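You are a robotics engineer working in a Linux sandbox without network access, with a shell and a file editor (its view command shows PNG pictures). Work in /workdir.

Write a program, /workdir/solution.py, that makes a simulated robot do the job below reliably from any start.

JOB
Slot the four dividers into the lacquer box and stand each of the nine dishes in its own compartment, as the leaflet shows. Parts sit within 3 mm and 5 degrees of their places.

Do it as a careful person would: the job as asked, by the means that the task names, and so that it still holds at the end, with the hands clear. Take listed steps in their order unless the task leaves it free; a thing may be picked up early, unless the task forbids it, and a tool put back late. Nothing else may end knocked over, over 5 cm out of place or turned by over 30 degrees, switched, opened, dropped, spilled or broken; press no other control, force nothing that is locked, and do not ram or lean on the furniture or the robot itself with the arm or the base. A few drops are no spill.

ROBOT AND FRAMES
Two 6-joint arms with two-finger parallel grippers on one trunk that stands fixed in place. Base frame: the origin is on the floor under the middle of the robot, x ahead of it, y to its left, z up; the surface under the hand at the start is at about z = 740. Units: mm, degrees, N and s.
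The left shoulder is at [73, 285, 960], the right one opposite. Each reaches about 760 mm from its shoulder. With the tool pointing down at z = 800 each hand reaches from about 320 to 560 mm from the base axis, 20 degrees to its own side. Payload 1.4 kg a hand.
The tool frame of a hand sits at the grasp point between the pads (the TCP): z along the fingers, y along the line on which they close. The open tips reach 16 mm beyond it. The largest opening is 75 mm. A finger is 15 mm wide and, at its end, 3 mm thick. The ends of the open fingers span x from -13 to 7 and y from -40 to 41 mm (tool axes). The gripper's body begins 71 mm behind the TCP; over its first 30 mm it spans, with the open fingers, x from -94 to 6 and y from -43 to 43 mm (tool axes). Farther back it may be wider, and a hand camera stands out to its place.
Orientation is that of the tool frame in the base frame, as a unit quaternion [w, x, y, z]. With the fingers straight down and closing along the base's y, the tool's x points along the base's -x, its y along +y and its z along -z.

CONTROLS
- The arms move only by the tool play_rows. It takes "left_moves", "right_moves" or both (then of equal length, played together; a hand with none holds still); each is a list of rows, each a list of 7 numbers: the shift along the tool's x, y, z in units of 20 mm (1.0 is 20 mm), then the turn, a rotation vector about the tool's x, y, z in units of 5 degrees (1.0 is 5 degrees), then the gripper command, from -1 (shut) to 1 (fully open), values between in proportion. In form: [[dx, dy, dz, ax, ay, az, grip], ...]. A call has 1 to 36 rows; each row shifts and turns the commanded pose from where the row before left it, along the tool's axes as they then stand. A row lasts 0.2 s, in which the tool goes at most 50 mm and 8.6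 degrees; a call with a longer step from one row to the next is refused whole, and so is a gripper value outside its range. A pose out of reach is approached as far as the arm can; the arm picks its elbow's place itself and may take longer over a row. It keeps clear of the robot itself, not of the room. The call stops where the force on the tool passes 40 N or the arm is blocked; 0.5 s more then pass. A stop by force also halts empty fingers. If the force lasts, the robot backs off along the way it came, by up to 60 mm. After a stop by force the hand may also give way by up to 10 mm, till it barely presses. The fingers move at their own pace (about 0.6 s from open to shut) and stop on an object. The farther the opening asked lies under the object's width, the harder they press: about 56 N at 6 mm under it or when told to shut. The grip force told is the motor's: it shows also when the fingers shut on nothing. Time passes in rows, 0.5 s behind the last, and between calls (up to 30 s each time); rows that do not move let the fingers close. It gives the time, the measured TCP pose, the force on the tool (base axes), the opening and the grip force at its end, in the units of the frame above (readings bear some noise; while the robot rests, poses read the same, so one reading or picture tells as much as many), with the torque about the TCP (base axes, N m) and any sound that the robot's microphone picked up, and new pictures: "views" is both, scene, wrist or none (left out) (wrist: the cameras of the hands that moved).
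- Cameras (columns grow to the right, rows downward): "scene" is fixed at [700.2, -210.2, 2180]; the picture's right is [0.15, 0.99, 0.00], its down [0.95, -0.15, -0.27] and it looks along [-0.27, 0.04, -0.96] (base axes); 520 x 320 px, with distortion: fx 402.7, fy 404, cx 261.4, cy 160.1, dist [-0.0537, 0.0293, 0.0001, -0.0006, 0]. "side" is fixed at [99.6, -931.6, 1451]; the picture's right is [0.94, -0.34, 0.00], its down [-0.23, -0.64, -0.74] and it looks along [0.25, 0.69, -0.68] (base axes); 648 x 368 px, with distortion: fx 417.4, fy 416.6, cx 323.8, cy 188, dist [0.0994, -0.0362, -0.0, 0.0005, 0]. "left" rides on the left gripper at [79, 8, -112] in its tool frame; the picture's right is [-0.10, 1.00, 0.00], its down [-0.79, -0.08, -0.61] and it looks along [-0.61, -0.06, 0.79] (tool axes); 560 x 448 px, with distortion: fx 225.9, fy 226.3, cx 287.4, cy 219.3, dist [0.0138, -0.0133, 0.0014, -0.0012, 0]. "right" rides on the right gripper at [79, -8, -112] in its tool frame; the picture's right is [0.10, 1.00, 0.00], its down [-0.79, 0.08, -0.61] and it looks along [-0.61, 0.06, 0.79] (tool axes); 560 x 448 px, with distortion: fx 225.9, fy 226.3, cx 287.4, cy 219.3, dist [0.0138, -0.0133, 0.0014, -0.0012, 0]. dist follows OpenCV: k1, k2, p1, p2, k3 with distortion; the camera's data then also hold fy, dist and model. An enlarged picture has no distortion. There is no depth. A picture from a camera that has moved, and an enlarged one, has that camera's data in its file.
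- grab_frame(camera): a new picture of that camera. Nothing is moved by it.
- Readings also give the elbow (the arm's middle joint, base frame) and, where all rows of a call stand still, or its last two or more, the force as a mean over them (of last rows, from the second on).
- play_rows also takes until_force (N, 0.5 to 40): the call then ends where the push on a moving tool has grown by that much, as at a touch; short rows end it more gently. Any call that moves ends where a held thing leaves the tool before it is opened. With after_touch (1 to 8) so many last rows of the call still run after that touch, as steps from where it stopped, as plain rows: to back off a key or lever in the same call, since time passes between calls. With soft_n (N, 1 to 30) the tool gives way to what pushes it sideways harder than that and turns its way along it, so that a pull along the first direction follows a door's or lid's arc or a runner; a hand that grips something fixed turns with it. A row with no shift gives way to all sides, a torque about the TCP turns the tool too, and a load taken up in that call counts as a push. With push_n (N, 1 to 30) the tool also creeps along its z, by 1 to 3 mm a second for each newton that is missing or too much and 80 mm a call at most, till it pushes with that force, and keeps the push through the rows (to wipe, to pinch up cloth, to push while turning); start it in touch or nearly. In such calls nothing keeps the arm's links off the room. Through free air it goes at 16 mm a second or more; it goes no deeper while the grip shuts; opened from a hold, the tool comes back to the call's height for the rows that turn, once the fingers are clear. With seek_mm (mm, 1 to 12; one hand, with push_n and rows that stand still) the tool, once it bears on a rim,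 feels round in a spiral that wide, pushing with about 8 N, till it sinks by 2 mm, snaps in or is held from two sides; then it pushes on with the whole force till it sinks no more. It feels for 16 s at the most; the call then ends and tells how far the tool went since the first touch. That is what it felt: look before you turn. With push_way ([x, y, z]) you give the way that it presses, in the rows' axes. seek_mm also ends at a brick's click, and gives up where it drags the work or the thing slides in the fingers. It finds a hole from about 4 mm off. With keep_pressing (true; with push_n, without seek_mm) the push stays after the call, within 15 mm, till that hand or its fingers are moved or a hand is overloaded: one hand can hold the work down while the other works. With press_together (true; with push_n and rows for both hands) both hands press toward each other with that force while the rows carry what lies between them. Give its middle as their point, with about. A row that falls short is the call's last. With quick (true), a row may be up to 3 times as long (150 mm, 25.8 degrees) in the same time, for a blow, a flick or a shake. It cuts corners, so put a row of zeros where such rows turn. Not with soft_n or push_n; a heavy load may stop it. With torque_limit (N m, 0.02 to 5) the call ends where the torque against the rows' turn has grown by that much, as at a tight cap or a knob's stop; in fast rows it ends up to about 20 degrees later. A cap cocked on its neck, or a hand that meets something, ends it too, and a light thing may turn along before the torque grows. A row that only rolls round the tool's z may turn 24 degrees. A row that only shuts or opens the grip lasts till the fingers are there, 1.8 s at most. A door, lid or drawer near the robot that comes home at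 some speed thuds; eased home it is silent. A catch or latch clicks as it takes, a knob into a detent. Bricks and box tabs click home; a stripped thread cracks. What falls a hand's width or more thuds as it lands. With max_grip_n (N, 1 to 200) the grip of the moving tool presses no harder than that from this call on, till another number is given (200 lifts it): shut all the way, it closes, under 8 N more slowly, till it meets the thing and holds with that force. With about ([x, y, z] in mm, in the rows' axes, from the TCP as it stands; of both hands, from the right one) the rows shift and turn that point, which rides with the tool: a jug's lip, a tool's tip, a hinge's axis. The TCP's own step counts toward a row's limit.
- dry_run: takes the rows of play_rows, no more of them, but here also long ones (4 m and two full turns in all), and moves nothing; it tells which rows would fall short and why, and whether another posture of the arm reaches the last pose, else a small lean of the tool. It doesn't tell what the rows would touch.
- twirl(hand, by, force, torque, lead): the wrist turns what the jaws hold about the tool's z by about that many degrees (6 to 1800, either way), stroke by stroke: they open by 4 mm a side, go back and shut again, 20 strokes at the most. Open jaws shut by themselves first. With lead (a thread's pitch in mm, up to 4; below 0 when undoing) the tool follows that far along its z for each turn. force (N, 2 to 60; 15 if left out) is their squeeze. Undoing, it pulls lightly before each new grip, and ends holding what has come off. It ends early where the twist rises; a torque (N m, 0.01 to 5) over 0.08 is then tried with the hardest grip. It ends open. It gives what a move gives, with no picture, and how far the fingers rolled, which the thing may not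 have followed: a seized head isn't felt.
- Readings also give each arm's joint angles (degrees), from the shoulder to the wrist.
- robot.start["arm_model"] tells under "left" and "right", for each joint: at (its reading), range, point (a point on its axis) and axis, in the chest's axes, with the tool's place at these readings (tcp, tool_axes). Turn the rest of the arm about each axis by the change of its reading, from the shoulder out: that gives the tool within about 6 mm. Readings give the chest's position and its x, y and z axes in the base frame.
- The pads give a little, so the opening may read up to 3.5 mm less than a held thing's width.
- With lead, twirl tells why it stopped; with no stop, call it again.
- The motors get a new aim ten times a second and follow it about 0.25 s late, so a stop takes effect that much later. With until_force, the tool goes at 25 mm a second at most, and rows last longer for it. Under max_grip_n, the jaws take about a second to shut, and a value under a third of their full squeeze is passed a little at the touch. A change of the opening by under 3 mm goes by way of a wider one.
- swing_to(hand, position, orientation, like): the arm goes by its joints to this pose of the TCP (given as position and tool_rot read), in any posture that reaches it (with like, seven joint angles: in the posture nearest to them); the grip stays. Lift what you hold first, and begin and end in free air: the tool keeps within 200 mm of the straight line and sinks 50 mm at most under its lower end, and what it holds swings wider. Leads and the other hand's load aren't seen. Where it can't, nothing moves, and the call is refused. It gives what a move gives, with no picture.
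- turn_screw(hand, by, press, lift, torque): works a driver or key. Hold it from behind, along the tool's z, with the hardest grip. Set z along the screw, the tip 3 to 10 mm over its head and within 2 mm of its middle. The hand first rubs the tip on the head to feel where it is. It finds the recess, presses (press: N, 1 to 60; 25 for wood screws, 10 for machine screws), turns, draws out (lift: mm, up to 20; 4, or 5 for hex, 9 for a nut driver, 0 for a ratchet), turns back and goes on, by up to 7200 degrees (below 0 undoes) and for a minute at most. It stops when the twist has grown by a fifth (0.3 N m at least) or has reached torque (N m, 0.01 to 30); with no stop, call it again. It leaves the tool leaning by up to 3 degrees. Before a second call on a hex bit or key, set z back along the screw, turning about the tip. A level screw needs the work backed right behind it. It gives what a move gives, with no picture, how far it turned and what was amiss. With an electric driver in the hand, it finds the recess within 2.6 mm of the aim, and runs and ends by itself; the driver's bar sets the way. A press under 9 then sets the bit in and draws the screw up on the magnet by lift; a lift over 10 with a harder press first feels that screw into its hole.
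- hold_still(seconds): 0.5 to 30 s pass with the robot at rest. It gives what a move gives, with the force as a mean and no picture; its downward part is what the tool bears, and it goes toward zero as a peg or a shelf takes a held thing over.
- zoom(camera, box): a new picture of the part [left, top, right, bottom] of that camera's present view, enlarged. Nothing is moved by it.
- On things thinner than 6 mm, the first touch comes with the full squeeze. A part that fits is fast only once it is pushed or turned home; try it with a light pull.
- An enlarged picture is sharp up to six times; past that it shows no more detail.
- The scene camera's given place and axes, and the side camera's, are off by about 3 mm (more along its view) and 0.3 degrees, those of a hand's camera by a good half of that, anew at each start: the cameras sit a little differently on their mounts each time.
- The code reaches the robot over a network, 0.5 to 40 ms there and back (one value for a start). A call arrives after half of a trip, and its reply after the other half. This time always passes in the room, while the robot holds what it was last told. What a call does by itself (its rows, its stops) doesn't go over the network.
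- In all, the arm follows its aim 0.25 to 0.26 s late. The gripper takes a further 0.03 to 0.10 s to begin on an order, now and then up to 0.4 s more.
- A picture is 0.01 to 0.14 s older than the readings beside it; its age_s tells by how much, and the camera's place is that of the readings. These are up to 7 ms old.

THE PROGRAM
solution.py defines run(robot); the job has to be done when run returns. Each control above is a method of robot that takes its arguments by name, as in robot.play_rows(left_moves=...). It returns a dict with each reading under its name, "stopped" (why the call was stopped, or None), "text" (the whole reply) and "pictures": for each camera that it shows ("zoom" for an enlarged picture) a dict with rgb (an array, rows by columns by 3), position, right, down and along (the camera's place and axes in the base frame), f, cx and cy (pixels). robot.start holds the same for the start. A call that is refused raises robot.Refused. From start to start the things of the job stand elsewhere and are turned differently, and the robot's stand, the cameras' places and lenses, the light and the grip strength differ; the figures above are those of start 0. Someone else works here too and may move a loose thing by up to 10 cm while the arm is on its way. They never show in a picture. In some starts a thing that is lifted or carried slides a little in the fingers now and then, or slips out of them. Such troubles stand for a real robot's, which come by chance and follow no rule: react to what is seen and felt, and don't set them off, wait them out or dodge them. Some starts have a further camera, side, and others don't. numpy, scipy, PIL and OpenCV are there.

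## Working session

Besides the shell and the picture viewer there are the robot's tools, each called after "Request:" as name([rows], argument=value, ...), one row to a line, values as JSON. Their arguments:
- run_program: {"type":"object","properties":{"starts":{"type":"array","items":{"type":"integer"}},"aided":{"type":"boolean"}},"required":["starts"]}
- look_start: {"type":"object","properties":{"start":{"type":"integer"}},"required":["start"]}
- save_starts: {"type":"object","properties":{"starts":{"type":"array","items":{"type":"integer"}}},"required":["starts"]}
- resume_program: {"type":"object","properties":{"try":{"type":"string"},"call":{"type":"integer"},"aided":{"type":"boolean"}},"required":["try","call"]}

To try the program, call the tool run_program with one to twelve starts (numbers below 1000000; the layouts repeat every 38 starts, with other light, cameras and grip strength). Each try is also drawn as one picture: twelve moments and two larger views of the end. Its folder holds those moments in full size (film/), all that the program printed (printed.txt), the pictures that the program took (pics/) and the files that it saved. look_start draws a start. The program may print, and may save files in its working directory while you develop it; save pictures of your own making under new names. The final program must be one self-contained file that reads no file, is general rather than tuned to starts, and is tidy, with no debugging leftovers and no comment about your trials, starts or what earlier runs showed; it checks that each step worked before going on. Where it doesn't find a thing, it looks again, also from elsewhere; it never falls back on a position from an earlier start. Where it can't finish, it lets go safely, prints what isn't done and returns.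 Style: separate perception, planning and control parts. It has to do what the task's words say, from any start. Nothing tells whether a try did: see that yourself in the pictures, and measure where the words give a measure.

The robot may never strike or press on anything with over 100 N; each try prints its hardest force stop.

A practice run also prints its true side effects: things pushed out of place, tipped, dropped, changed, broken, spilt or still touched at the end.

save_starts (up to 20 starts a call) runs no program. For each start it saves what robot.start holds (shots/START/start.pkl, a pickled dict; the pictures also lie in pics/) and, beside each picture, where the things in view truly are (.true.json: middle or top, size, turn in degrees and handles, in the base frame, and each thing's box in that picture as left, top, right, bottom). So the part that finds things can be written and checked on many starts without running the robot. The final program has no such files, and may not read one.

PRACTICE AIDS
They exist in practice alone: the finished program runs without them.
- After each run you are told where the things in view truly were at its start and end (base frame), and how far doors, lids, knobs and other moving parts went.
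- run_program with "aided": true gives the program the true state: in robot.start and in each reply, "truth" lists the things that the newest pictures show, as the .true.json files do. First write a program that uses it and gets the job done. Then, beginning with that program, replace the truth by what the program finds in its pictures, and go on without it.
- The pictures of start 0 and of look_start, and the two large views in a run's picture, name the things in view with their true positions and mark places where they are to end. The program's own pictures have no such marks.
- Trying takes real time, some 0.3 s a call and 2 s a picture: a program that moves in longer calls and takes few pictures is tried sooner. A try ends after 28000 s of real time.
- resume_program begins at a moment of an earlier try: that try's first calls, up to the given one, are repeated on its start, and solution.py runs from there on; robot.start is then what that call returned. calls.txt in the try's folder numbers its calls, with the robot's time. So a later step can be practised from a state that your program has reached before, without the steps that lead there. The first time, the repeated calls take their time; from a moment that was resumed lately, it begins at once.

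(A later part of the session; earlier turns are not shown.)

```bash
cd /workdir; cat src/p6_job.py | sed -n 1,420p
```

```text
# ======================================================================================================
# Control: the job
# ======================================================================================================

BAR_GRIP, DISH_GRIP = 45.0, 30.0
ENTRY_GAPS = (2.0, 3.6, 1.0)    # how far from the wall a divider's end is let down, try by try
WALL_PULL = -4.0                # a divider's end is drawn this far past the wall, so that it stays against it
WELL_PLACED = 2.0               # a dish that is farther than this from its place is set again
MOST_IDLE_STEPS = 40            # so many steps in a row may pass with no further part in its place


def first_found(what, sightings):
    for found in sightings:
        if found is not None:
            return found
    raise Trouble(f"the {what} is nowhere to be seen")


class Job:
    def __init__(self, robot):
        self.robot, self.layout = robot, Layout()
        self.arms = {side: Arm(robot, side) for side in ("right", "left")}
        self.models = {side: arm.model for side, arm in self.arms.items()}
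        self.arm = self.arms["right"]       # the one at work; the other is parked
        self.load, self.calibrated = None, False
        self.bar_rest = None                # where a divider can be stood on the tray again
        self.bar_astray = False             # whether one may have fallen over
        self.unchecked = None               # the slot that a divider was brought to, until it has been looked at
        self.unsure = set()                 # dishes that may have fallen over
        self.fetched = []                   # the dishes that a hand has gone for, once for each time
        self.reached_for = set()            # dishes that the fingers have gone down to
        self.allowances = {}                # how far off to aim a dish that has missed its place before
        self.perch = None                   # the posture in free air from which the hand has gone down to work

    # ---- Getting about

    def travel(self, joints):
        arm, load = self.arm, self.load
        balls = hand_balls(arm.side, max(arm.width, arm.opening))
        held = load.pose if load and not load.grasp.edgewise else None
        path = route(arm.model, arm.joints, joints, np.concatenate([balls, load.balls()]) if load else balls,
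                     self.layout.solids(arm.model), held) if np.isfinite(joints).all() else None
        if path is None:
            raise Trouble(f"the {arm.side} arm has no clear way")
        self.perch = None
        arm.sweep(path)
        self.perch = joints

    def travel_to(self, tool):
        self.travel(self.arm.model.joints(tool))

    def park(self):
        joints = PARKED[self.arm.side].copy()
        if self.load:
            joints[3] = min(joints[3] - np.degrees(np.arcsin(self.load.grasp.tool[0, 2])), JOINT_MAX[3] - 2)
        if np.abs(self.arm.joints - joints).max() > 5:
            self.travel(joints)

    def use(self, side):
        if self.arm.side != side:
            self.park()
            self.arm, self.perch = self.arms[side], None
            self.arm.take_stock()
        return self.arm

    def change_hands(self, load):
        """Go on with the other arm and its load, while this one stays where it is."""
        self.layout.other_hand = self.arm.tool
        (self.arm,) = (arm for arm in self.arms.values() if arm is not self.arm)
        self.load, self.perch = load, None

    def fold_arms(self):
        for side, arm in self.arms.items():
            arm.take_stock()
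            folded = np.concatenate([arm.joints[:1], PARKED[side][1:]])
            arm.follow(np.concatenate([glide(arm.model, arm.joints, folded), glide(arm.model, folded, PARKED[side])]))
        self.arm.take_stock()

    def back_off(self):
        """After a setback, bring the hand into free air and see whether it still holds its part."""
        arm, perch, self.perch = self.arm, self.perch, None
        arm.model.setbacks.append(arm.joints)
        if perch is not None:
            arm.follow(glide(arm.model, arm.joints, perch, pace=0.4))
        try:
            arm.take_stock()
        except self.robot.Refused:
            self.park()
            arm.take_stock()
        if self.load:
            self.load.stopover, self.load.setbacks = None, self.load.setbacks + 1
            if not self.load.fills(arm.width):
                self.carry(None)

    def carry(self, load):
        self.load, self.arm.weight = load, DISH_WEIGHT if load and load.name in CELLS else 0.0

    def take(self, load, force):
        opening = self.arm.opening
        self.arm.grip(0, max_grip_n=force)
        if not load.fills(self.arm.width, squarely=True):
            self.arm.grip(opening)
            raise Trouble(f"the fingers missed the {title(load.name)}")
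        self.carry(load)

    def release(self):
        self.arm.grip(self.load.free_width)
        self.carry(None)

    def put_aside(self, anywhere=False):
        """Stand the held part outside the box if it can be. Pressing it down a little sets it level in the fingers."""
        arm, load, layout = self.arm, self.load, self.layout
        if load.name in CELLS:
            cells = filter(partial(layout.has_room, load.name), (layout.box @ cell for cell in CELLS.values()))
            places = [*layout.rests(load.name, arm.tool, cells=False), *cells]
        elif load.grasp.edgewise:
            places = [load.origin]
        else:
            places = [self.bar_rest] + [raised(layout.box @ slot, BAR_TOP) for _, slot in SLOTS if anywhere]
        place, way = self.choose_rest(places)
        goal = place @ inv(load.pose)
        self.travel_to(pose(way) @ goal)
        arm.settle(raised(goal, 6), load.pose, (3, 1.5, 3, 1, 1, 1))
        arm.step(raised(goal, -4), load.pose, pace=0.25)
        self.release()
        arm.step(pose(way) @ goal)

    def choose_rest(self, places):
        rest = plan_rest(self.arm.model, self.layout, self.load, places)
        if rest is None:
            raise Trouble(f"there is no place within reach for the {title(self.load.name)}")
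        return rest

    # ---- Looking

    def table_view(self):
        whole = View(self.robot.grab_frame(camera="scene")["pictures"]["scene"])
        size = whole.size * 0.35
        corners = [(whole.size - size) * (column, row) for row in (0, 0.5, 1) for column in (0, 0.5, 1)]
        return stitched(whole, [enlarged(self.robot, "scene", corner, size) for corner in corners], 3)

    def views(self):
        """Views of the table: the fixed camera's, then those of the hands from one place after another."""
        self.park()
        view = self.table_view()
        self.layout.leaflet = find_leaflet(view)
        yield self.blanked(view)
        for side in [self.arm.side] if self.load else self.arms:
            for tool in lookouts(self.models[side], self.layout):
                yield self.blanked(self.look_from(side, tool))

    def blanked(self, view):
        """The view without the arms' plate and the leaflet, which may hide a part of a dish."""
        screens = ((self.arm.model.base, PLATE_HULL), (self.layout.leaflet, LEAFLET_HULL))
        view.hidden |= view.covered([apply(frame, hull) for frame, hull in screens if frame is not None], 0)
        return view

    def look_from(self, side, tool):
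        arm = self.use(side)
        if not self.load:
            arm.opening = FULL_OPENING
        self.travel_to(tool)
        return arm.look()

    def survey(self):
        """Look over the table afresh. Only what is in the box is carried over, and only if it is still there."""
        before, views = self.layout, self.views()
        view = next(views)
        box = first_found("box", (find_box(other, before.filled) for other in itertools.chain([view], views)))
        racked, dishes = find_racked_bars(view), find_dishes(view, box)
        racked += [(kind, box @ inv(before.box) @ bar) for kind, bar in before.racked if before.in_box(bar[:3, 3])]
        if self.load:
            dishes.pop(self.load.name, None)
        self.unsure |= {name for name, dish in before.dishes.items()
                        if name not in dishes or distance(dish, dishes[name]) > 12 or tilt_of(dish) > FALLEN}
        placed = {name for name in before.placed & set(dishes) if distance(dishes[name], box @ CELLS[name]) < 3}
        self.unsure -= placed
        standing = [dish for name, dish in dishes.items() if name not in self.unsure]
        spots = find_free_spots(view, [box, *standing, *(bar for _, bar in racked), *before.spots]) + standing
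        self.layout = Layout(box, before.leaflet, racked, before.filled, dishes, placed, spots, find_table(view))

    def sight_box(self, view, guess, doubt, share=0.6):
        """The box as the hand's camera places it."""
        solids = [apply(guess @ inv(self.layout.box) @ frame, DISH_HULL) for frame in self.layout.dishes.values()]
        hidden = view.hidden | view.covered(solids + ([self.load.corners(self.arm.tool)] if self.load else []))
        fit = fit_box(view, self.layout.filled, guess, doubt, self.arm.tool, hidden, share)
        if not fit.holds(share, 40):
            raise Trouble("the hand's camera does not show the box where it was")
        return fit.pose

    def calibrate(self):
        """Learn the arms' errors from views of the box. They count only if the box has stayed in its place."""
        box = self.layout.box
        for side in self.arms:
            arm, misses = self.use(side), 0
            arm.model.forget()
            for tool in calibration_views(arm.model, self.layout):
                self.travel_to(tool)
                try:
                    seen = self.sight_box(arm.look(), box, 4 if arm.model.sightings else 9, 0.68)
                    arm.model.learn(arm.joints, box @ inv(seen) @ arm.tool)
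                except Trouble:
                    misses += 1
                    if misses > 2:
                        raise
        self.survey()
        if np.any(np.abs(twist(box, self.layout.box)) > (2, 2, 2, 1, 1, 0.6)):
            raise Trouble("the box has moved")
        self.calibrated, self.unsure = True, set(CELLS) - set(self.layout.dishes)

    # ---- Dividers

    def sight_bar(self, kind, guess, doubt):
        """A loose divider as the hand's camera places it. One that stands in the box has no room to be far off."""
        view, pivot = self.arm.look(), pose(self.arm.tool[:3, 3], guess[:3, :3])
        standing, height = tilt_of(guess) < 45, guess[2, 3] - TABLE_Z
        if standing and height < BOX_TOP + 10 and self.layout.in_box(guess[:3, 3]):
            ground, doubt = "box", np.minimum(doubt, 2)
        elif standing and height < 14:
            ground = "tray"
        else:
            ground, doubt, pivot = None, np.maximum(doubt, (0, 0, 1, 6, 1, 1.5)), guess @ BAR_MIDDLE
        fit = fit_shape(view, partial(bar_outline, kind=kind, ground=ground), guess, doubt, pivot)
        if not (fit.holds(0.5) and (ground != "tray" or bar_ends_there(view, fit.pose, kind, ground))):
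            raise Trouble(f"the hand's camera does not show the {title(kind)} where it was")
        return fit.pose

    def sight_held_bar(self, view):
        """Note how the divider over the box sits in the fingers, where it may have slid or sagged."""
        arm, load = self.arm, self.load
        bar, pads = arm.tool @ between_pads(load.pose, BAR_TOP), apply(arm.tool, 10 * Z)
        close = arm.look_closer(view, [pads, *apply(bar, [(-BAR_HALF - 10, 0, height) for height in (-5, BAR_TOP)])])
        pivot, outline = pose(pads, bar[:3, :3]), partial(bar_outline, kind=load.name, ground="box")
        steepness = unit(apply(inv(bar @ LOW_CORNER), view.pose[:3, 3]))[2]     # end on, a slide does not show
        fits = [fit_shape(close, outline, pivot @ nudge((0, 0, -drop, 0, sag, 0)) @ inv(pivot) @ bar,
                          (slide * steepness, 0.7, slide / 3, 0.2, 2.5, 0.2), pivot)
                for slide, drop, sag in ((0.7, 0, 0), (3, 0, 0), (3, 0, 7), (3, 0, -6), (3, 5, 7), (3, 5, 14))]
        fits = [fit for fit in fits if fit.holds(0.6, 12) and bar_ends_there(close, fit.pose, load.name, "box")]
        if not fits:
            raise Trouble(f"the hand's camera does not show the {title(load.name)} in the fingers")
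        best = max(fit.share for fit in fits)
        load.pose = inv(arm.tool) @ next(fit.pose for fit in fits if fit.share > best - max(0.04, 3 / fit.count))
        if tilt_of(load.grasp.tool @ load.pose) > 3:
            load.grasp = replace(load.grasp, tool=inv(load.pose))

    def examine_strips(self, kind, view):
        """Look closely at each place where this view may show a loose divider, and give its pose if it is there."""
        layout, strips = self.layout, []
        walls = [level_pose((0, 0, 0), 90 * quarter) @ pose(Y * (BOX_OUTER + 3)) for quarter in range(4)]
        known = [layout.box @ frame for frame in walls + [slot for _, slot in layout.filled]]
        for strip in find_strips(view, kind):
            if layout.on_table(strip[:3, 3], 0) and not any(in_line(strip, other) for other in known + strips):
                strips.append(strip)
        for strip in sorted(strips, key=lambda strip: any(in_line(strip, bar) for _, bar in layout.racked))[:4]:
            views = [(side, tool) for side in nearest_arms(strip[:3, 3])
                     for tool in side_views(self.models[side], layout, strip)]
            for side, tool in views[:2]:
                bar = fit_stray_bar(self.look_from(side, tool), kind, strip)
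                if bar is not None:
                    return bar
        return next((bar for other, bar in find_racked_bars(view) if other == kind), None)

    def search_bar(self, kind, slot):
        layout, self.bar_astray = self.layout, False
        bar = first_found(title(kind), (self.examine_strips(kind, view) for view in self.views()))
        layout.racked = [(other, frame) for other, frame in layout.racked if other != kind or not in_line(frame, bar)]
        if tilt_of(bar) > 45:
            self.fetch_fallen_bar(kind, bar)
        else:
            layout.racked.append((kind, squared(bar)))
            self.fetch_bar(kind, slot)

    def fetch_fallen_bar(self, kind, bar):
        """Take a divider by its edges, with the fingertips lightly on what it lies on."""
        move, self.bar_astray = plan_fallen_bar(self.models, self.layout, squared(bar)), True
        if move is None:
            raise Trouble(f"the fallen {title(kind)} is not within reach")
        arm, hold, focus = self.use(move.side), move.grasp.tool, pose(16 * Z)
        arm.opening = EDGE_OPENING
        self.travel_to(pose(move.pick.way) @ squared(bar) @ hold)
        bar = squared(self.sight_bar(kind, bar, (3, 3, 2, 6, 1, 1)))
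        arm.settle(raised(bar @ hold, 14), focus, (3, 1, 3, 2, 2, 1))
        arm.step(raised(bar @ hold, -6), focus, pace=0.25)
        self.take(Load(kind, inv(hold), move.grasp, origin=bar), BAR_GRIP)
        self.bar_rest = bar if self.bar_rest is None else self.bar_rest
        arm.step(pose(move.pick.way) @ bar @ hold)

    def hand_over(self, slot):
        """Hold a divider that was taken by its edges upright, and let the other hand take it by its faces."""
        giver, load, layout = self.arm, self.load, self.layout
        (taker,) = (arm for arm in self.arms.values() if arm is not giver)
        plan = (plan_handover(giver.model, taker.model, layout, load, slot)
                or plan_handover(giver.model, taker.model, layout, load, inv(layout.box) @ self.bar_rest))
        if plan is None:
            raise Trouble(f"the {taker.side} hand cannot take the {title(load.name)} over")
        self.travel_to(plan[0])
        layout.racked.append((load.name, giver.tool @ load.pose))
        self.change_hands(None)
        try:
            taker.take_stock()
            self.take_bar(-1, plan[1])
        except (Trouble, self.robot.Refused):
            self.persist(self.back_off)
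            self.persist(self.park)
            raise
        finally:
            taken = self.load
            self.change_hands(load)
        for step in (self.release, partial(giver.step, giver.tool @ pose(-50 * Z)), self.park):
            self.persist(step)
        self.change_hands(taken)
        layout.other_hand = None

    def fetch_bar(self, kind, slot):
        layout, self.bar_astray = self.layout, True
        choice = [index for index, (other, _) in enumerate(layout.racked) if other == kind]
        choice = [index for index in choice if layout.in_box(layout.racked[index][1][:3, 3])] or choice
        moves = {index: plan_bar(self.models, layout, index, slot) for index in choice}
        index = min(filter(moves.get, moves), key=lambda index: moves[index].cost, default=None)
        if index is None:
            raise Trouble(f"no {title(kind)} is within reach")
        self.take_bar(index, moves[index])

    def take_bar(self, index, move):
        """Go down on a standing divider and lift it, unless the other hand holds it.

        While one is in its slot, the box tells where it is.
        """
        arm, layout, hold = self.use(move.side), self.layout, move.grasp.tool
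        kind, bar = layout.racked[index][0], layout.racked[index][1] @ move.pick.spin
        focus, slack = pose(rotation=hold[:3, :3].T), (2.5, 1.5, 2, 1, 0.7, 0.6)
        seat = inv(layout.box) @ bar
        seated = any(distance(seat, slot) < 1 for _, slot in SLOTS)

        def sight(doubt=(2, 2, 0.05, 0.01, 0.01, 0.4)):
            nonlocal bar
            if seated:
                bar = self.sight_box(arm.look(), bar @ inv(seat), doubt[0]) @ seat
            else:
                bar = self.sight_bar(kind, bar, doubt)
            return bar @ hold

        for tool in [] if seated else side_views(arm.model, layout, bar)[:1]:
            arm.opening = FULL_OPENING
            self.travel_to(tool)
            sight((7, 7, 3, 0.1, 0.3, 1))
        arm.opening = BAR_OPENING
        self.travel_to(pose(move.pick.way) @ bar @ hold)
        goal = sight((3, 3, 0.05, 0.01, 0.01, 0.6))
        arm.settle(pose(0.4 * move.pick.way) @ goal, focus, (3, 3, 3, 1, 1, 1))
        arm.settle(goal, focus, slack)
        goal = arm.align(sight, focus, slack)
        self.take(Load(kind, between_pads(inv(arm.tool) @ bar, BAR_TOP), move.grasp), BAR_GRIP)
        del layout.racked[index]
        self.bar_astray = False
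        if layout.other_hand is not None:
            return
        if self.bar_rest is None or not layout.in_box(bar[:3, 3]) and distance(bar, self.bar_rest) > 15:
            self.bar_rest = layout.beside(bar)
        arm.step(raised(arm.tool, 14), self.load.pose, (1, 1, 2, 1, 0.5, 0.5), pace=0.25)
        if seated:
            sight()
            self.load.pose = self.load.pose @ pose(X * (inv(arm.tool @ self.load.pose) @ bar)[0, 3])
        arm.step(pose(move.pick.way) @ goal)
        self.travel_to(carrying_pose(arm.model, layout, self.load, arm.tool))

    def insert_bar(self, slot, way, gap):
        """Dip the end under the camera into its slot, draw it to the wall, then let the far end feel its way in."""
        arm, load, box = self.arm, self.load, self.layout.box

        def at(depth, gap, aside=0.0, slope=BAR_SLOPE, swing=0.0):
            return box @ slot @ entry_pose(depth, gap, aside, slope, swing) @ inv(load.pose)

        def sight(depth, gap):
            nonlocal box
            box = self.sight_box(arm.look(), box, 1.5)
            return at(depth, gap)

        above = pose(way) @ box @ slot @ showing_pose(load.grasp)
        self.travel_to(carrying_pose(arm.model, self.layout, load, above))
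        self.travel_to(above)
        view = arm.look()
        self.sight_held_bar(view)
        box, corner = self.sight_box(view, box, 4), load.pose @ LOW_CORNER
        arm.settle(at(-7, gap), corner, (1.5, 1.5, 2, 0.6, 0.5, 0.5))
        arm.align(partial(sight, -4, gap), corner, (0.9, 0.9, 2.2, 1.3, 0.8, 0.35))
        arm.step(at(5, gap - 0.5), corner, (0.5, 0.5, 1.5, 2, 1.2, 0.3), pace=0.15)
        slack = (0.5, 0.5, 1, 1.5, 1, 0.15)
        arm.feel_along([at(5 + 0.4 * row, max(WALL_PULL, -1.5 * row), aside)
                        for row, aside in enumerate((0, 0, 0, 1.5, 2.5, 0, -1.5, -2.5, 0, 0))], corner, slack)
        short, aside, high = arm.miss(sight(8, 0), corner)[:3]
        entered = abs(short) < 3 and abs(aside) < 2 and high < 4
        if entered:
            arm.feel_along([at(10 + row, WALL_PULL, swing=swing)
                            for row, swing in enumerate((0, 0, 0, 0, 0, 0.4, 0.8, 0, -0.4, -0.8, 0))], corner, slack)
            arm.feel_along([at(21, -1, slope=slope) for slope in np.linspace(BAR_SLOPE, -0.3, 7)], corner, slack)
            sight(0, 0)
            ends = apply(inv(box @ slot) @ arm.tool @ load.pose, [-X * BAR_HALF, X * BAR_HALF])
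            entered = ends[:, 2].max() < 14
        if not entered:
            arm.step(at(-8, 1.5), corner, slack, pace=0.25)
        return entered

    def inspect_bar(self, kind):
        """Look from the side whether a divider has gone right down. If not, note where it stands."""
        layout, slot, outline = self.layout, self.unchecked, partial(bar_outline, kind=kind, ground="box")
        for tool in side_views(self.arm.model, layout, layout.box @ slot)[:3]:
            view = self.look_from(self.arm.side, tool)
            box = self.sight_box(view, layout.box, 4)
            home = fit_shape(view, outline, box @ slot, (0.5, 0.3, 0.4, 0.5, 0.1, 0.1))
            high = best_fit(view, outline, [box @ slot @ stand for stand in HIGH_STANDS], (3, 2, 3, 2, 1.5, 1))
            if home.holds(max(0.45, high.share - 0.3)):
                layout.filled.append((kind, slot))
                break
            if high.holds(0.55):
                layout.racked.append((kind, layout.box @ inv(box) @ high.pose))
                break
        else:
            self.bar_astray = len(layout.racked) + len(layout.filled) < len(SLOTS)
        self.unchecked = None
```

```bash
cd /workdir; cat src/p6_job.py | sed -n 420,690p
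```

```text
        self.unchecked = None

    def deliver_bar(self, slot):
        layout, kind = self.layout, self.load.name
        rest = plan_rest(self.arm.model, layout, self.load, [layout.box @ slot])
        if rest:
            place, way = rest
            self.unchecked = inv(layout.box) @ place
            if any(self.insert_bar(self.unchecked, way, gap) for gap in ENTRY_GAPS[self.load.setbacks % 4:]):
                self.release()
                self.arm.step(pose(way) @ self.arm.tool)
                return
        self.arm.model.setbacks.append(self.arm.joints)
        self.put_aside()
        raise Trouble(f"the {title(kind)} does not go into its slot")

    # ---- Dishes

    def sight_dish(self, view, name, guess, doubt):
        """A dish in line with the fingers, as the hand's camera places it. The doubt's y runs from pad to pad."""
        layout, tool = self.layout, self.arm.tool
        centre, fallen = apply(guess, DISH_MIDDLE), tilt_of(guess) > FALLEN
        in_the_way = [apply(self.arm.model.base, PLATE_HULL)]
        in_the_way += [apply(frame, DISH_HULL) for other, frame in layout.dishes.items()
                       if other != name and distance(frame, view.pose) < distance(guess, view.pose)]
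        if fallen and layout.in_box(centre):
            toward = level_pose((*centre[:2], TABLE_Z), bearing(view.pose[:3, 3] - centre))
            in_the_way.append(apply(toward, cuboid((32, -50, 0), (36, 50, BOX_TOP))))
        sunk = layout.in_box(centre) and guess[2, 3] < TABLE_Z + BOX_TOP - 5 and not fallen
        pivot = level_pose(centre, bearing(tool[:3, 1]) - 90)
        fit = fit_dish(view, guess, doubt, pivot, view.covered(in_the_way, 1), sunk)
        if not fit.holds(0.5):
            raise Trouble(f"the hand's camera does not show the {title(name)} where it was")
        return fit.pose

    def examine(self, name, view):
        """Look closely at each place where this view may show the dish, and give its pose if it is there."""
        layout, standing = self.layout, find_dishes(view, self.layout.box)
        others = [apply(layout.dishes[other], DISH_MIDDLE) for other in set(layout.dishes) - self.unsure - {name}]
        expected = [apply(dishes[name], DISH_MIDDLE) for dishes in (standing, layout.dishes) if name in dishes]
        points = []
        for point in expected + find_glaze(view, name):
            if layout.on_table(point, 35) and all(np.linalg.norm(point - other) > 35 for other in others + points):
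                points.append(point)
        for point in points[:4]:
            floor = TABLE_Z + BOX_FLOOR if layout.in_box(point) else TRAY_Z - 2
            for side, tool in close_views(self.models, layout, point)[:2]:
                dish = fit_stray_dish(self.look_from(side, tool), name, point, floor)
                if dish is not None and all(np.linalg.norm(apply(dish, DISH_MIDDLE) - other) > 25 for other in others):
                    return dish
        return None

    def search_dish(self, name):
        self.unsure.discard(name)
        self.layout.dishes[name] = first_found(title(name), (self.examine(name, view) for view in self.views()))

    def dish_step(self):
        """A dish that may have fallen is looked for first. One astray in the box or far off goes before the rest."""
        layout = self.layout
        if self.unsure:
            return partial(self.search_dish, min(self.unsure))

        def rank(name):
            return self.fetched.count(name) // 8, not layout.in_box(layout.dishes[name][:3, 3]), not layout.is_far(name)

        for name in sorted((name for name in CELLS if name in layout.dishes and name not in layout.placed), key=rank):
            move = plan_dish(self.models, layout, name)
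            if move is None or move.cost > 13:
                move = plan_dish(self.models, layout, name, layout.rests(name, layout.dishes[name])[:45])
            if move is None and tilt_of(layout.dishes[name]) > 45:
                move = plan_turning(self.models, layout, name)
            if layout.is_far(name) and (move is None or name in self.reached_for):
                move = plan_rake(self.models, layout, name) or move
            if move:
                return partial(self.fetch_dish if move.stroke is None else self.rake_dish, name, move)
        self.unsure = set(CELLS) - layout.placed
        raise Trouble("no dish is to be seen within reach")

    def rake_dish(self, name, move):
        """Draw a dish nearer with the last divider. Putting that back is then the next step."""
        layout, dish = self.layout, self.layout.dishes[name]
        kind, self.unchecked = layout.filled.pop()
        layout.racked.append((kind, layout.box @ self.unchecked))
        self.fetched.append(name)
        self.take_bar(-1, move)
        arm, tools, tip = self.arm, move.stroke @ inv(self.load.pose), self.load.pose @ inv(LOW_CORNER)
        self.travel_to(raised(tools[0], 60))
        self.unsure.add(name)
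        aside, seen = move.stroke[0, :3, 1], self.sight_dish(arm.look(), name, dish, (6, 6, 4, 1, 1, 1))
        tools = pose(aside * (aside @ (seen - dish)[:3, 3])) @ tools
        arm.step(tools[0], tip, (4, 3, 3, 2, 1, 1), pace=0.3)
        if arm.miss(tools[0], tip)[2] > 10:
            raise Trouble(f"the {title(kind)} does not come down beside the {title(name)}")
        postures = arm.model.joints(tools)
        arm.follow(np.concatenate([np.linspace(start, end, 6)[1:] for start, end in zip(postures, postures[1:])]))
        layout.dishes[name] = move.stopover
        self.reached_for.discard(name)
        arm.step(tools[-2], pace=0.25)
        arm.step(raised(tools[-2], 60))

    def fetch_dish(self, name, move):
        arm, layout = self.use(move.side), self.layout
        dish, hold, way = layout.dishes[name], move.pick.spin @ move.grasp.tool, pose(move.pick.way)
        focus, fallen = pose(8 * Z, move.grasp.tool[:3, :3].T), tilt_of(dish) > FALLEN
        slack = (1.2, 2, 1.5, 1.2, 1.2, 3) if move.grasp.short else (2.5, 2, 2.5, 1.2, 2, 3)

        def sight(doubt=2, askew=0.6):
            nonlocal dish
            dish = self.sight_dish(arm.look(), name, dish, (doubt, doubt, 0.7 * doubt, askew, askew, askew))
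            return arm.model.stretched(upright(dish) @ hold, min(move.grasp.short, 6))

        self.fetched.append(name)
        arm.opening = DISH_OPENING
        self.travel_to(way @ upright(dish) @ hold)
        self.unsure.add(name)
        goal = sight(2.5, 2) if fallen else sight(6)
        if np.isinf(strain(arm.model, upright(dish) @ hold)):
            layout.dishes[name] = raised(dish, (layout.dishes[name] - dish)[2, 3])
            self.unsure.discard(name)
            return
        wary = layout.is_far(name) and name not in self.reached_for
        self.reached_for.add(name)
        arm.settle(pose(0.6 * move.pick.way) @ goal, focus, (5, 2, 7, 2, 3, 3))
        arm.settle(goal, focus, slack)
        if not (fallen or layout.screened(arm.model, goal, goal[:3, 3])):
            goal = arm.align(sight, focus, slack)
        if wary and np.linalg.norm(arm.miss(goal, focus)[:3]) > 4.5:
            raise Trouble(f"the fingers do not get far enough round the {title(name)}")
        self.take(Load(name, between_pads(inv(arm.tool) @ dish, DISH_RIM), move.grasp, move.stopover), DISH_GRIP)
        del layout.dishes[name]
        arm.step(way @ goal)
        if not self.load.fills(arm.width):
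            raise Trouble(f"the {title(name)} has not come up with the fingers")

    def deliver_dish(self, name):
        """Put the dish where it was meant to go, or else on the nearest free place that the hand can reach.

        If it has turned in the fingers on the way, the hand comes anew with a lean that makes up for that.
        """
        arm, layout, load, planned = self.arm, self.layout, self.load, self.load.grasp
        wanted = layout.box @ CELLS[name] if load.stopover is None else load.stopover
        place, way = self.choose_rest(filter(partial(layout.has_room, name), (wanted, *layout.rests(name, wanted))))
        self.travel_to(pose(way) @ place @ planned.tool)
        view = arm.look()
        load.pose = find_held_dish(view, arm.tool, load.pose)
        load.grasp = plan_righting(arm.model, layout, load, place)
        if load.grasp is planned:
            self.stand_dish(view, place, way)
            self.unsure.discard(name)
            if np.hypot(*(inv(layout.box @ CELLS[name]) @ layout.dishes[name])[:2, 3]) < WELL_PLACED:
                layout.placed.add(name)

    def stand_dish(self, view, place, way):
        """Lower the dish, steering by the box if it goes in there, let go, and note where it has come to stand."""
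        arm, load, held, box = self.arm, self.load, self.load.pose, self.layout.box
        target, in_box = inv(box) @ place, self.layout.in_box(place[:3, 3])
        allowance = self.allowances.get(load.name, np.zeros(3))

        def at(height):
            rotation = (box @ target @ load.grasp.tool)[:3, :3]
            askew = np.degrees(np.cross(rotation @ load.pose[:3, 2], box[:3, 2]))
            rotation = turn(askew * min(1, 4 / (np.linalg.norm(askew) + 1e-9))) @ rotation
            tilt = np.radians(min(tilt_of(rotation @ load.pose[:3, :3]), 90))
            base = apply(load.pose, Z * DISH_TOP / 2 * (1 - np.cos(tilt)))
            dip = ((base - apply(load.pose, np.concatenate([DISH_BASE, DISH_WALL]))) @ rotation[2]).max()
            return pose(apply(box @ target, allowance + Z * (height + dip)) - rotation @ base, rotation)

        def sight(height, doubt=1.5, slip=(0.2, 0.01, 1, 0.01, 0.3, 0.01), view=None):
            nonlocal box
            view = view or arm.look()
            load.pose = inv(arm.tool) @ self.sight_dish(view, load.name, arm.tool @ held, slip)
            box = self.sight_box(view, box, doubt) if in_box else box
            return at(height)

        goal = sight(0, 4, (0.5, 0.2, 3, 0.2, 3, 0.01), view)
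        arm.settle(pose(0.7 * way) @ goal, load.pose, (3, 3, 3, 1.5, 1.5, 3))
        held = load.pose
        arm.settle(at(7), load.pose, (2, 2, 3, 1.5, 1.5, 4))
        if in_box:
            arm.align(partial(sight, 2), load.pose, (1.2, 1.2, 2, 2, 2, 6), looks=4)
        else:
            arm.step(at(-4), load.pose, (1, 1, 1, 2.5, 2.5, 5), pace=0.25)
        dish = upright(arm.tool @ load.pose)
        self.release()
        self.layout.dishes[load.name] = place
        arm.step(pose(way) @ arm.tool)
        view = arm.look()
        if in_box:
            box = self.sight_box(view, box, 2)
            dish = self.sight_dish(view, load.name, box @ target, (2.5, 2.5, 0.1, 0.3, 0.3, 0.01))
            self.allowances[load.name] = np.clip(allowance - 0.3 * (inv(box @ target) @ dish)[:3, 3], -1.5, 1.5)
        else:
            dish = self.sight_dish(view, load.name, dish, (3, 3, 3, 2, 2, 0.01))
        self.layout.dishes[load.name] = self.layout.box @ inv(box) @ dish

    # ---- The order of the work

    def next_step(self):
        """What the leaflet asks for next, or None when all is in."""
        layout = self.layout
        if not self.calibrated:
            return self.calibrate
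        if len(layout.filled) < len(SLOTS):
            kind, slot = SLOTS[len(layout.filled)]
            if self.load:
                return partial(self.hand_over if self.load.grasp.edgewise else self.deliver_bar, slot)
            if self.unchecked is not None:
                return partial(self.inspect_bar, kind)
            at_hand = kind in dict(layout.racked) and not self.bar_astray
            return partial(self.fetch_bar if at_hand else self.search_bar, kind, slot)
        if self.load:
            return partial(self.deliver_dish, self.load.name) if self.load.setbacks % 4 < 3 else self.put_aside
        return self.dish_step() if self.undone() else None

    def undone(self):
        return ([title(kind) for kind, _ in SLOTS[len(self.layout.filled):]]
                + [title(name) for name in CELLS if name not in self.layout.placed])

    def work(self):
        """Go through the steps until a fresh look over the table finds nothing left, or nothing gets on any more."""
        fewest, idle, upset, looked = np.inf, 0, False, False
        while idle < MOST_IDLE_STEPS and (self.undone() or not looked):
            idle += 1
            if len(self.undone()) < fewest:
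                idle, fewest = 0, len(self.undone())
                for model in self.models.values():
                    model.setbacks.clear()
            try:
                if upset:
                    self.back_off()
                step = None if upset or self.layout.box is None else self.next_step()
                (step or self.survey)()
                upset, looked = False, step is None
            except (Trouble, self.robot.Refused) as trouble:
                print(f"Setback: {trouble}")
                upset = True

    def finish(self):
        """Put down whatever is still in the hand and draw the arm back."""
        if self.undone():
            self.back_off()
        if self.load:
            self.put_aside(anywhere=True)
        self.park()

    def persist(self, step, tries=3):
        for _ in range(tries):
            try:
                step()
                return True
            except (Trouble, self.robot.Refused) as trouble:
                print(f"Setback: {trouble}")
        return False


def run(robot):
    job = Job(robot)
    if job.persist(job.fold_arms):
        job.work()
        job.persist(job.finish)
    undone = ", ".join(job.undone())
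    print(f"Not in place: {undone}" if undone else "All dividers and dishes are in their places.")
```

```bash
cd /workdir; cat src/p4_plan.py | sed -n 1,300p
```

```text
# ======================================================================================================
# Planning: what goes where, how to hold it, and by which way
# ======================================================================================================

# The leaflet's steps, in the box's frame: plain dividers across, black ones over them, then the dishes row by row.
SLOTS = ([("plain", level_pose((x, 0, BOX_FLOOR), 90)) for x in (SLOT_AT, -SLOT_AT)]
         + [("black", level_pose((0, y, BOX_FLOOR), 0)) for y in (-SLOT_AT, SLOT_AT)])
ROWS = (("black bean", "egg roll", "kelp roll"), ("fish cake", "prawn", "chestnut"),
        ("lotus root", "salmon roe", "carrot"))
CELLS = {name: pose((2 * SLOT_AT * (1 - row), 2 * SLOT_AT * (1 - column), BOX_FLOOR))
         for row, names in enumerate(ROWS) for column, name in enumerate(names)}

PARKED = {"left": np.array([55.0, -10, 115, 75, 0, 0]), "right": np.array([-100.0, -10, 115, 75, 0, 0])}
# Views of the box for calibration: ahead of its middle, aside, above the table, turned, and least lean.
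CALIBRATION_VIEWS = ((-20, 0, 165, 0, 5), (0, 20, 140, 50, 5), (0, -20, 130, -50, 5), (-10, 0, 90, 0, -5),
                     (50, 0, 90, 0, 30), (-30, 50, 85, 30, 0), (-30, -50, 85, -30, 0), (-70, 0, 90, 0, 15))
# Views over the table: how far outward the arm swings, how far it reaches, and how far outward the hand is turned.
LOOKOUTS = ((10, 520, 50), (0, 460, -40), (-10, 280, -10), (-20, 340, 60), (20, 520, -20), (30, 340, 70),
            (-40, 400, -80), (10, 580, 10))
# Views of a single dish: how far beyond it the fingers hang, and how the hand is turned.
CLOSE_VIEWS = ((0, 0), (20, 50), (20, -50), (60, 85), (60, -85), (100, 85), (100, -85),
               (-50, 0), (-100, 0), (-160, 0), (-220, 0))
HALF_TURN, LOW_CORNER = level_pose((0, 0, 0), 180), pose(-X * BAR_HALF)
BAR_OPENING, BAR_RELEASE, EDGE_OPENING, DISH_OPENING = 26.0, 14.0, 34.0, 63.0
HAND_ROOM = (((-35, -22, -55), (20, 22, 20)), ((-100, -48, -300), (100, 48, -50)))    # what one hand leaves the other
SURE_REACH = 705.0              # beyond this, only a look from near by tells whether the fingertips get to a dish
RAKE_RUN_UP = 14.0              # a divider that is to draw a dish nearer comes down so far beside it
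BAR_SLOPE = 3.0                 # a divider goes in with the end under the camera lower by this angle


def title(name):
    return f"{name} {'dish' if name in CELLS else 'divider'}"


@dataclass
class Layout:
    """Where the things are believed to be."""
    box: np.ndarray = None
    leaflet: np.ndarray = None
    racked: list = field(default_factory=list)      # loose dividers, as (kind, pose)
    filled: list = field(default_factory=list)      # dividers that are in, as (kind, pose in the box's frame)
    dishes: dict = field(default_factory=dict)
    placed: set = field(default_factory=set)        # dishes that were seen to stand in their places
    spots: list = field(default_factory=list)       # where a dish could stand, if nothing else does
    table: np.ndarray = None
    other_hand: np.ndarray = None                   # its pose while both hands are over the table

    def on_table(self, point, margin):
        return np.all((point[:2] > self.table[0] - margin) & (point[:2] < self.table[1] + margin))

    def is_far(self, name):
        return all(np.hypot(*(self.dishes[name][:3, 3] - root)[:2]) > SURE_REACH for root in ARM_ROOT.values())

    def in_box(self, points, margin=0.0):
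        return np.abs(apply(inv(self.box), points)[..., :2]).max(-1) < BOX_OUTER + margin

    def has_room(self, name, place):
        return all(distance(upright(frame), place) > 58 for other, frame in self.dishes.items() if other != name)

    def rests(self, name, near, cells=True):
        """Free places where this dish can be put down for a while, the nearest first."""
        places = [spot for spot in self.spots if not self.in_box(spot[:3, 3], DISH_RADIUS + 10)]
        places += [self.box @ cell for other, cell in CELLS.items() if other != name and cells]
        return sorted(filter(partial(self.has_room, name), places), key=partial(distance, near))

    def beside(self, bar):
        """A place on the tray between the clips of this divider and the next ones, on the side with more room."""
        return max((bar @ pose(side * 25 * Y) for side in (-1, 1)),
                   key=lambda place: min((distance(place, other) for _, other in self.racked), default=0))

    def solids(self, model, without=None):
        """What is in an arm's way."""
        wall = ((BOX_LINER, -BOX_OUTER, 0), (BOX_OUTER, BOX_OUTER, BOX_TOP))
        bar = ((-BAR_HALF, -BAR_SIDE, 0), (BAR_HALF, BAR_SIDE, BAR_TOP))
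        solids = [Solid(np.eye(4), (-2000, -2000, 0), (2000, 2000, TABLE_Z - 2)), Solid(model.base, *ARM_PLATE, 9),
                  Solid(np.eye(4), (-2000, WALL_Y, 0), (2000, 2000, 2000))]
        if self.box is not None:
            solids += [Solid(self.box @ level_pose((0, 0, 0), 90 * quarter), *wall) for quarter in range(4)]
            solids += [Solid(self.box @ frame, *bar) for _, frame in self.filled]
        for _, frame in self.racked:
            solids += [Solid(frame, *bar), Solid(frame, *BAR_CLIP), Solid(frame @ HALF_TURN, *BAR_CLIP)]
        solids += [Solid(frame, (0, 0, 0), (0, 0, DISH_TOP), DISH_RADIUS)
                   for name, frame in self.dishes.items() if name != without]
        if self.other_hand is not None:
            solids += [Solid(self.other_hand, *extent) for extent in HAND_ROOM]
        return solids + self.sheets()

    def sheets(self):
        sheet = ((-6, -LEAFLET_HALF - 3, 0), (15, LEAFLET_HALF + 3, LEAFLET_LENGTH + 10))
        return [] if self.leaflet is None else [Solid(self.leaflet @ pose(rotation=turn(Y * LEAFLET_LEAN)), *sheet)]

    def screened(self, model, tools, points):
        """Whether the arms' plate or the leaflet hides these points, or nearly, from a hand at these poses."""
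        lines = np.linspace(tools[..., :3, :3] @ HAND_CAMERA + tools[..., :3, 3], points, 12)
        screens = [Solid(model.base, *ARM_PLATE), *self.sheets()]
        return np.min([screen.distance(lines) for screen in screens], (0, 1)) < 8


@dataclass
class Solid:
    """A cuboid between two corners, widened sideways by a radius."""
    frame: np.ndarray
    low: tuple
    high: tuple
    radius: float = 0.0

    def distance(self, points):
        local = (points - self.frame[:3, 3]) @ self.frame[:3, :3]
        x, y, up = np.moveaxis(np.maximum(self.low - local, local - self.high), -1, 0)
        out = np.hypot(np.maximum(x, 0), np.maximum(y, 0)) + np.minimum(np.maximum(x, y), 0) - self.radius
        return np.hypot(np.maximum(out, 0), np.maximum(up, 0)) + np.minimum(np.maximum(out, up), 0)


@dataclass
class Grasp:
    tool: np.ndarray        # the tool's pose in the part's frame
    cost: float
    firm: bool = True       # good for a long way and for an exact end
    short: float = 0.0      # by how much the fingers should go farther, if the arm is long enough
    edgewise: bool = False  # across a divider's height


@dataclass
class Station:
    """How a hand stands at one end of a move."""
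    spin: np.ndarray        # how the grasp is turned on the part, as a pose
    way: np.ndarray         # the shift by which it comes and leaves


@dataclass
class Move:
    side: str
    grasp: Grasp
    pick: Station
    cost: float
    stopover: np.ndarray = None     # where a dish is put down to be taken anew
    stroke: np.ndarray = None       # the poses through which a divider goes to draw a dish nearer


@dataclass
class Load:
    """The part in the hand."""
    name: str               # a dish's name or a divider's kind
    pose: np.ndarray        # in the tool's frame
    grasp: Grasp
    stopover: np.ndarray = None
    origin: np.ndarray = None
    setbacks: int = 0

    def fills(self, width, squarely=False):
        """Whether fingers that are so far apart can have this part between them."""
        if self.name in CELLS:
            return (45 if squarely else 35) < width < 54
        return 18 < width < 26 if self.grasp.edgewise else 1.2 < width < 7.5

    @property
    def free_width(self):
        return DISH_OPENING - 2 if self.name in CELLS else EDGE_OPENING if self.grasp.edgewise else BAR_RELEASE

    def corners(self, tool):
        return apply(tool @ self.pose, DISH_HULL if self.name in CELLS else BAR_HULL)

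    def balls(self):
        balls = DISH_BALLS if self.name in CELLS else BAR_BALLS
        return np.column_stack([apply(self.pose, balls[:, :3]), balls[:, 3]])


def hand_pose(point, yaw=0.0, lean=0.0, bank=0.0, pad=(0, 0, 0)):
    """The tool's pose that brings the place pad on the fingers to point. A positive lean lowers the camera."""
    rotation = turn(Z * yaw) @ turn(X * bank) @ turn(-Y * lean) @ TOOL_DOWN
    return pose(point - rotation @ np.asarray(pad, float), rotation)


def hand_balls(side, opening):
    """The hand as balls (x, y, z, radius) in the tool's frame, a small margin included."""
    balls = [(*HAND_CAMERA + Y * (8 if side == "left" else -8), 16), (55, 0, -117, 12), (28, 0, -117, 12),
             (-44, -20, -72, 36), (-44, 20, -72, 36), (-44, 0, -120, 38), (-44, 0, -166, 42)]
    balls += [(x, y, z, 5) for x in (-94, -44, 6) for y in (-43, 0, 43) for z in (-62, -100)]
    for z in (16, 8, 0, -10, -20, -32, -45, -57):
        back, thickness = (np.interp(-z, -FINGER[:, 0], FINGER[:, k]) for k in (1, 2))
        balls += [(x, sign * (opening / 2 + y), z, 1.5 - z / 25) for sign in (-1, 1)
                  for x, y in ((back, 0), (back, thickness), ((back + FINGER_FRONT) / 2, thickness),
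                               (FINGER_FRONT, thickness), (FINGER_FRONT, 0))]
    return np.array(balls, float)


# A divider's lower edge, and the same with room for its far end to sag on the way.
EDGE_BALLS = np.array([(x, 0, 3, 5) for x in np.linspace(-BAR_HALF, BAR_HALF, 25)])
BAR_BALLS = np.array([(x, y, min(z, -4 - x / 8), radius) for x, y, z, radius in EDGE_BALLS])
DISH_BALLS = np.array([(*point, 6) for height in (6, 31) for point in circle(12) * 20 + height * Z])


def clearance(tools, balls, solids):
    """The least gap between the balls and the solids, for each tool pose."""
    centres = np.einsum("nij,bj->nbi", tools[:, :3, :3], balls[:, :3]) + tools[:, None, :3, 3]
    gaps = np.full(len(tools), 50.0)
    for solid in solids:
        near = solid.distance(tools[:, :3, 3]) < 230
        gaps[near] = np.minimum(gaps[near], (solid.distance(centres[near]) - balls[:, 3]).min(1))
    return gaps


def strain(model, tools):
    """How awkward the postures for these poses are; infinite for those that the arm cannot hold steadily."""
    joints = model.joints(tools)
    _, _, elbow, pitch, sideways, roll = np.moveaxis(np.abs(joints), -1, 0)
    excess = np.stack([(model.least_elbow + 32 - elbow) / 14, (elbow - 135) / 15, (pitch - 78) / 6,
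                       sideways / 35, (roll - 90) / 20])
    possible = (joints > JOINT_MIN + 2).all(-1) & (joints < JOINT_MAX - 2).all(-1) & (elbow > model.least_elbow)
    unlucky = sum(4 * np.exp(-(((joints - posture) / 15) ** 2).sum(-1)) for posture in model.setbacks)
    return np.where(possible, (np.maximum(excess, 0) ** 2).sum(0) + unlucky, np.inf)


def stations(model, layout, place, grasps, spins, ways, balls, without=None, spin_costs=0.0):
    """For each grasp, the cost of holding a part at this place, and the best way to stand there."""
    tools, solids = place @ spins @ np.array([grasp.tool for grasp in grasps])[:, None], layout.solids(model, without)

    def add_cost(cost, shift, weight):
        open_ = np.isfinite(cost)
        if open_.any():
            cost[open_] += weight * strain(model, pose(shift) @ tools[open_])
            open_ = np.isfinite(cost)
            gaps = clearance(pose(shift) @ tools[open_], balls, solids)
            cost[open_] += np.where(gaps < 0, np.inf, 2 * weight * np.exp(-np.abs(gaps) / 4))
        return cost

    there = add_cost(np.zeros(tools.shape[:2]) + spin_costs, np.zeros(3), 1.0)
    costs, chosen = np.full(len(grasps), np.inf), [None] * len(grasps)
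    for rank, way in enumerate(ways):
        total = np.where(np.isinf(costs)[:, None], there + 3 * rank, np.inf)
        total = add_cost(add_cost(total, way, 0.2), way / 2, 0.1)
        left = tools[np.isfinite(total)]
        total[np.isfinite(total)] += np.where(layout.screened(model, pose(way) @ left, left[:, :3, 3]), np.inf, 0)
        for index in np.flatnonzero(np.isfinite(total).any(1)):
            costs[index], chosen[index] = total[index].min(), Station(spins[total[index].argmin()], way)
    return costs, chosen


def viewpoint(model, layout, point, yaw, least_lean):
    """An easy and clear pose for looking down from about this point, or None."""
    tools = np.array([hand_pose(point, yaw, lean) for lean in sorted(range(least_lean, 50, 5), key=abs)])
    gaps = clearance(tools, hand_balls(model.side, FULL_OPENING), layout.solids(model))
    easy = (strain(model, tools) < 2) & (gaps > 18)
    return tools[easy.argmax()] if easy.any() else None


def calibration_views(model, layout):
    """Poses for looking at the box, each chosen with the model as it has been learnt by then."""
    frame = level_pose(layout.box[:3, 3], bearing(layout.box[:3, 3] - ARM_ROOT[model.side]))
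    tools = (viewpoint(model, layout, apply(frame, (ahead, aside, height)), yaw_of(frame) + yaw, least_lean)
             for ahead, aside, height, yaw, least_lean in CALIBRATION_VIEWS)
    return (tool for tool in tools if tool is not None)


def lookouts(model, layout):
    """Poses from which the hand's camera covers the table as far as the arm reaches."""
    root, outward = ARM_ROOT[model.side], np.sign(ARM_ROOT[model.side][1])
    tools = [viewpoint(model, layout, apply(level_pose(root, outward * swing), (reach, 0, -60)), outward * yaw, 0)
             for swing, reach, yaw in LOOKOUTS]
    return [tool for tool in tools if tool is not None]


def nearest_arms(point):
    """The sides, first the one whose arm is at the easier distance from this point."""
    return sorted(ARM_ROOT, key=lambda side: abs(np.linalg.norm(point - ARM_ROOT[side]) - 430))


def close_views(models, layout, point):
    """Hands and poses from which a camera sees this point from near by, with nothing in the way."""
    views = []
    for side in nearest_arms(point):
        frame = level_pose(point, bearing(point - ARM_ROOT[side]))
        for ahead, yaw in CLOSE_VIEWS:
            tool = viewpoint(models[side], layout, apply(frame, (ahead, 0, 85)), yaw_of(frame) + yaw, -10)
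            if tool is not None and not layout.screened(models[side], pose(-20 * X) @ tool, point - 20 * X):
                views.append((side, tool))
    return views


def side_views(model, layout, bar):
    """Poses from which the camera sees this divider whole and from the side, where its height shows."""
    inward = np.copysign(1, (inv(bar) @ layout.box)[1, 3])
    tools = [viewpoint(model, layout, apply(bar, (along, inward * aside, height)), yaw_of(bar) - inward * yaw, -10)
             for along, aside, height, yaw in ((-10, 80, 90, 20), (-10, -70, 90, -20), (-30, 85, 80, 0),
                                               (-30, -75, 80, 0), (-50, 50, 80, 0))]
    return [tool for tool in tools if tool is not None]


def showing_pose(grasp):
    """The tool's pose for a divider over its slot, so far inward that its end is seen against the box's floor."""
    camera_beyond_end = -BAR_HALF - apply(grasp.tool, HAND_CAMERA)[0]
    return pose(X * np.clip(16 - 0.45 * camera_beyond_end, 0, 22)) @ grasp.tool


def carrying_pose(model, layout, load, tool):
    """The tool's pose with the divider's far end tipped up, so that it catches on nothing if it sags on the way."""
    corner = tool @ load.pose @ LOW_CORNER
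    tools = corner @ pose(rotation=turn(np.outer((-14, -10, -6), Y))) @ inv(corner) @ tool
```

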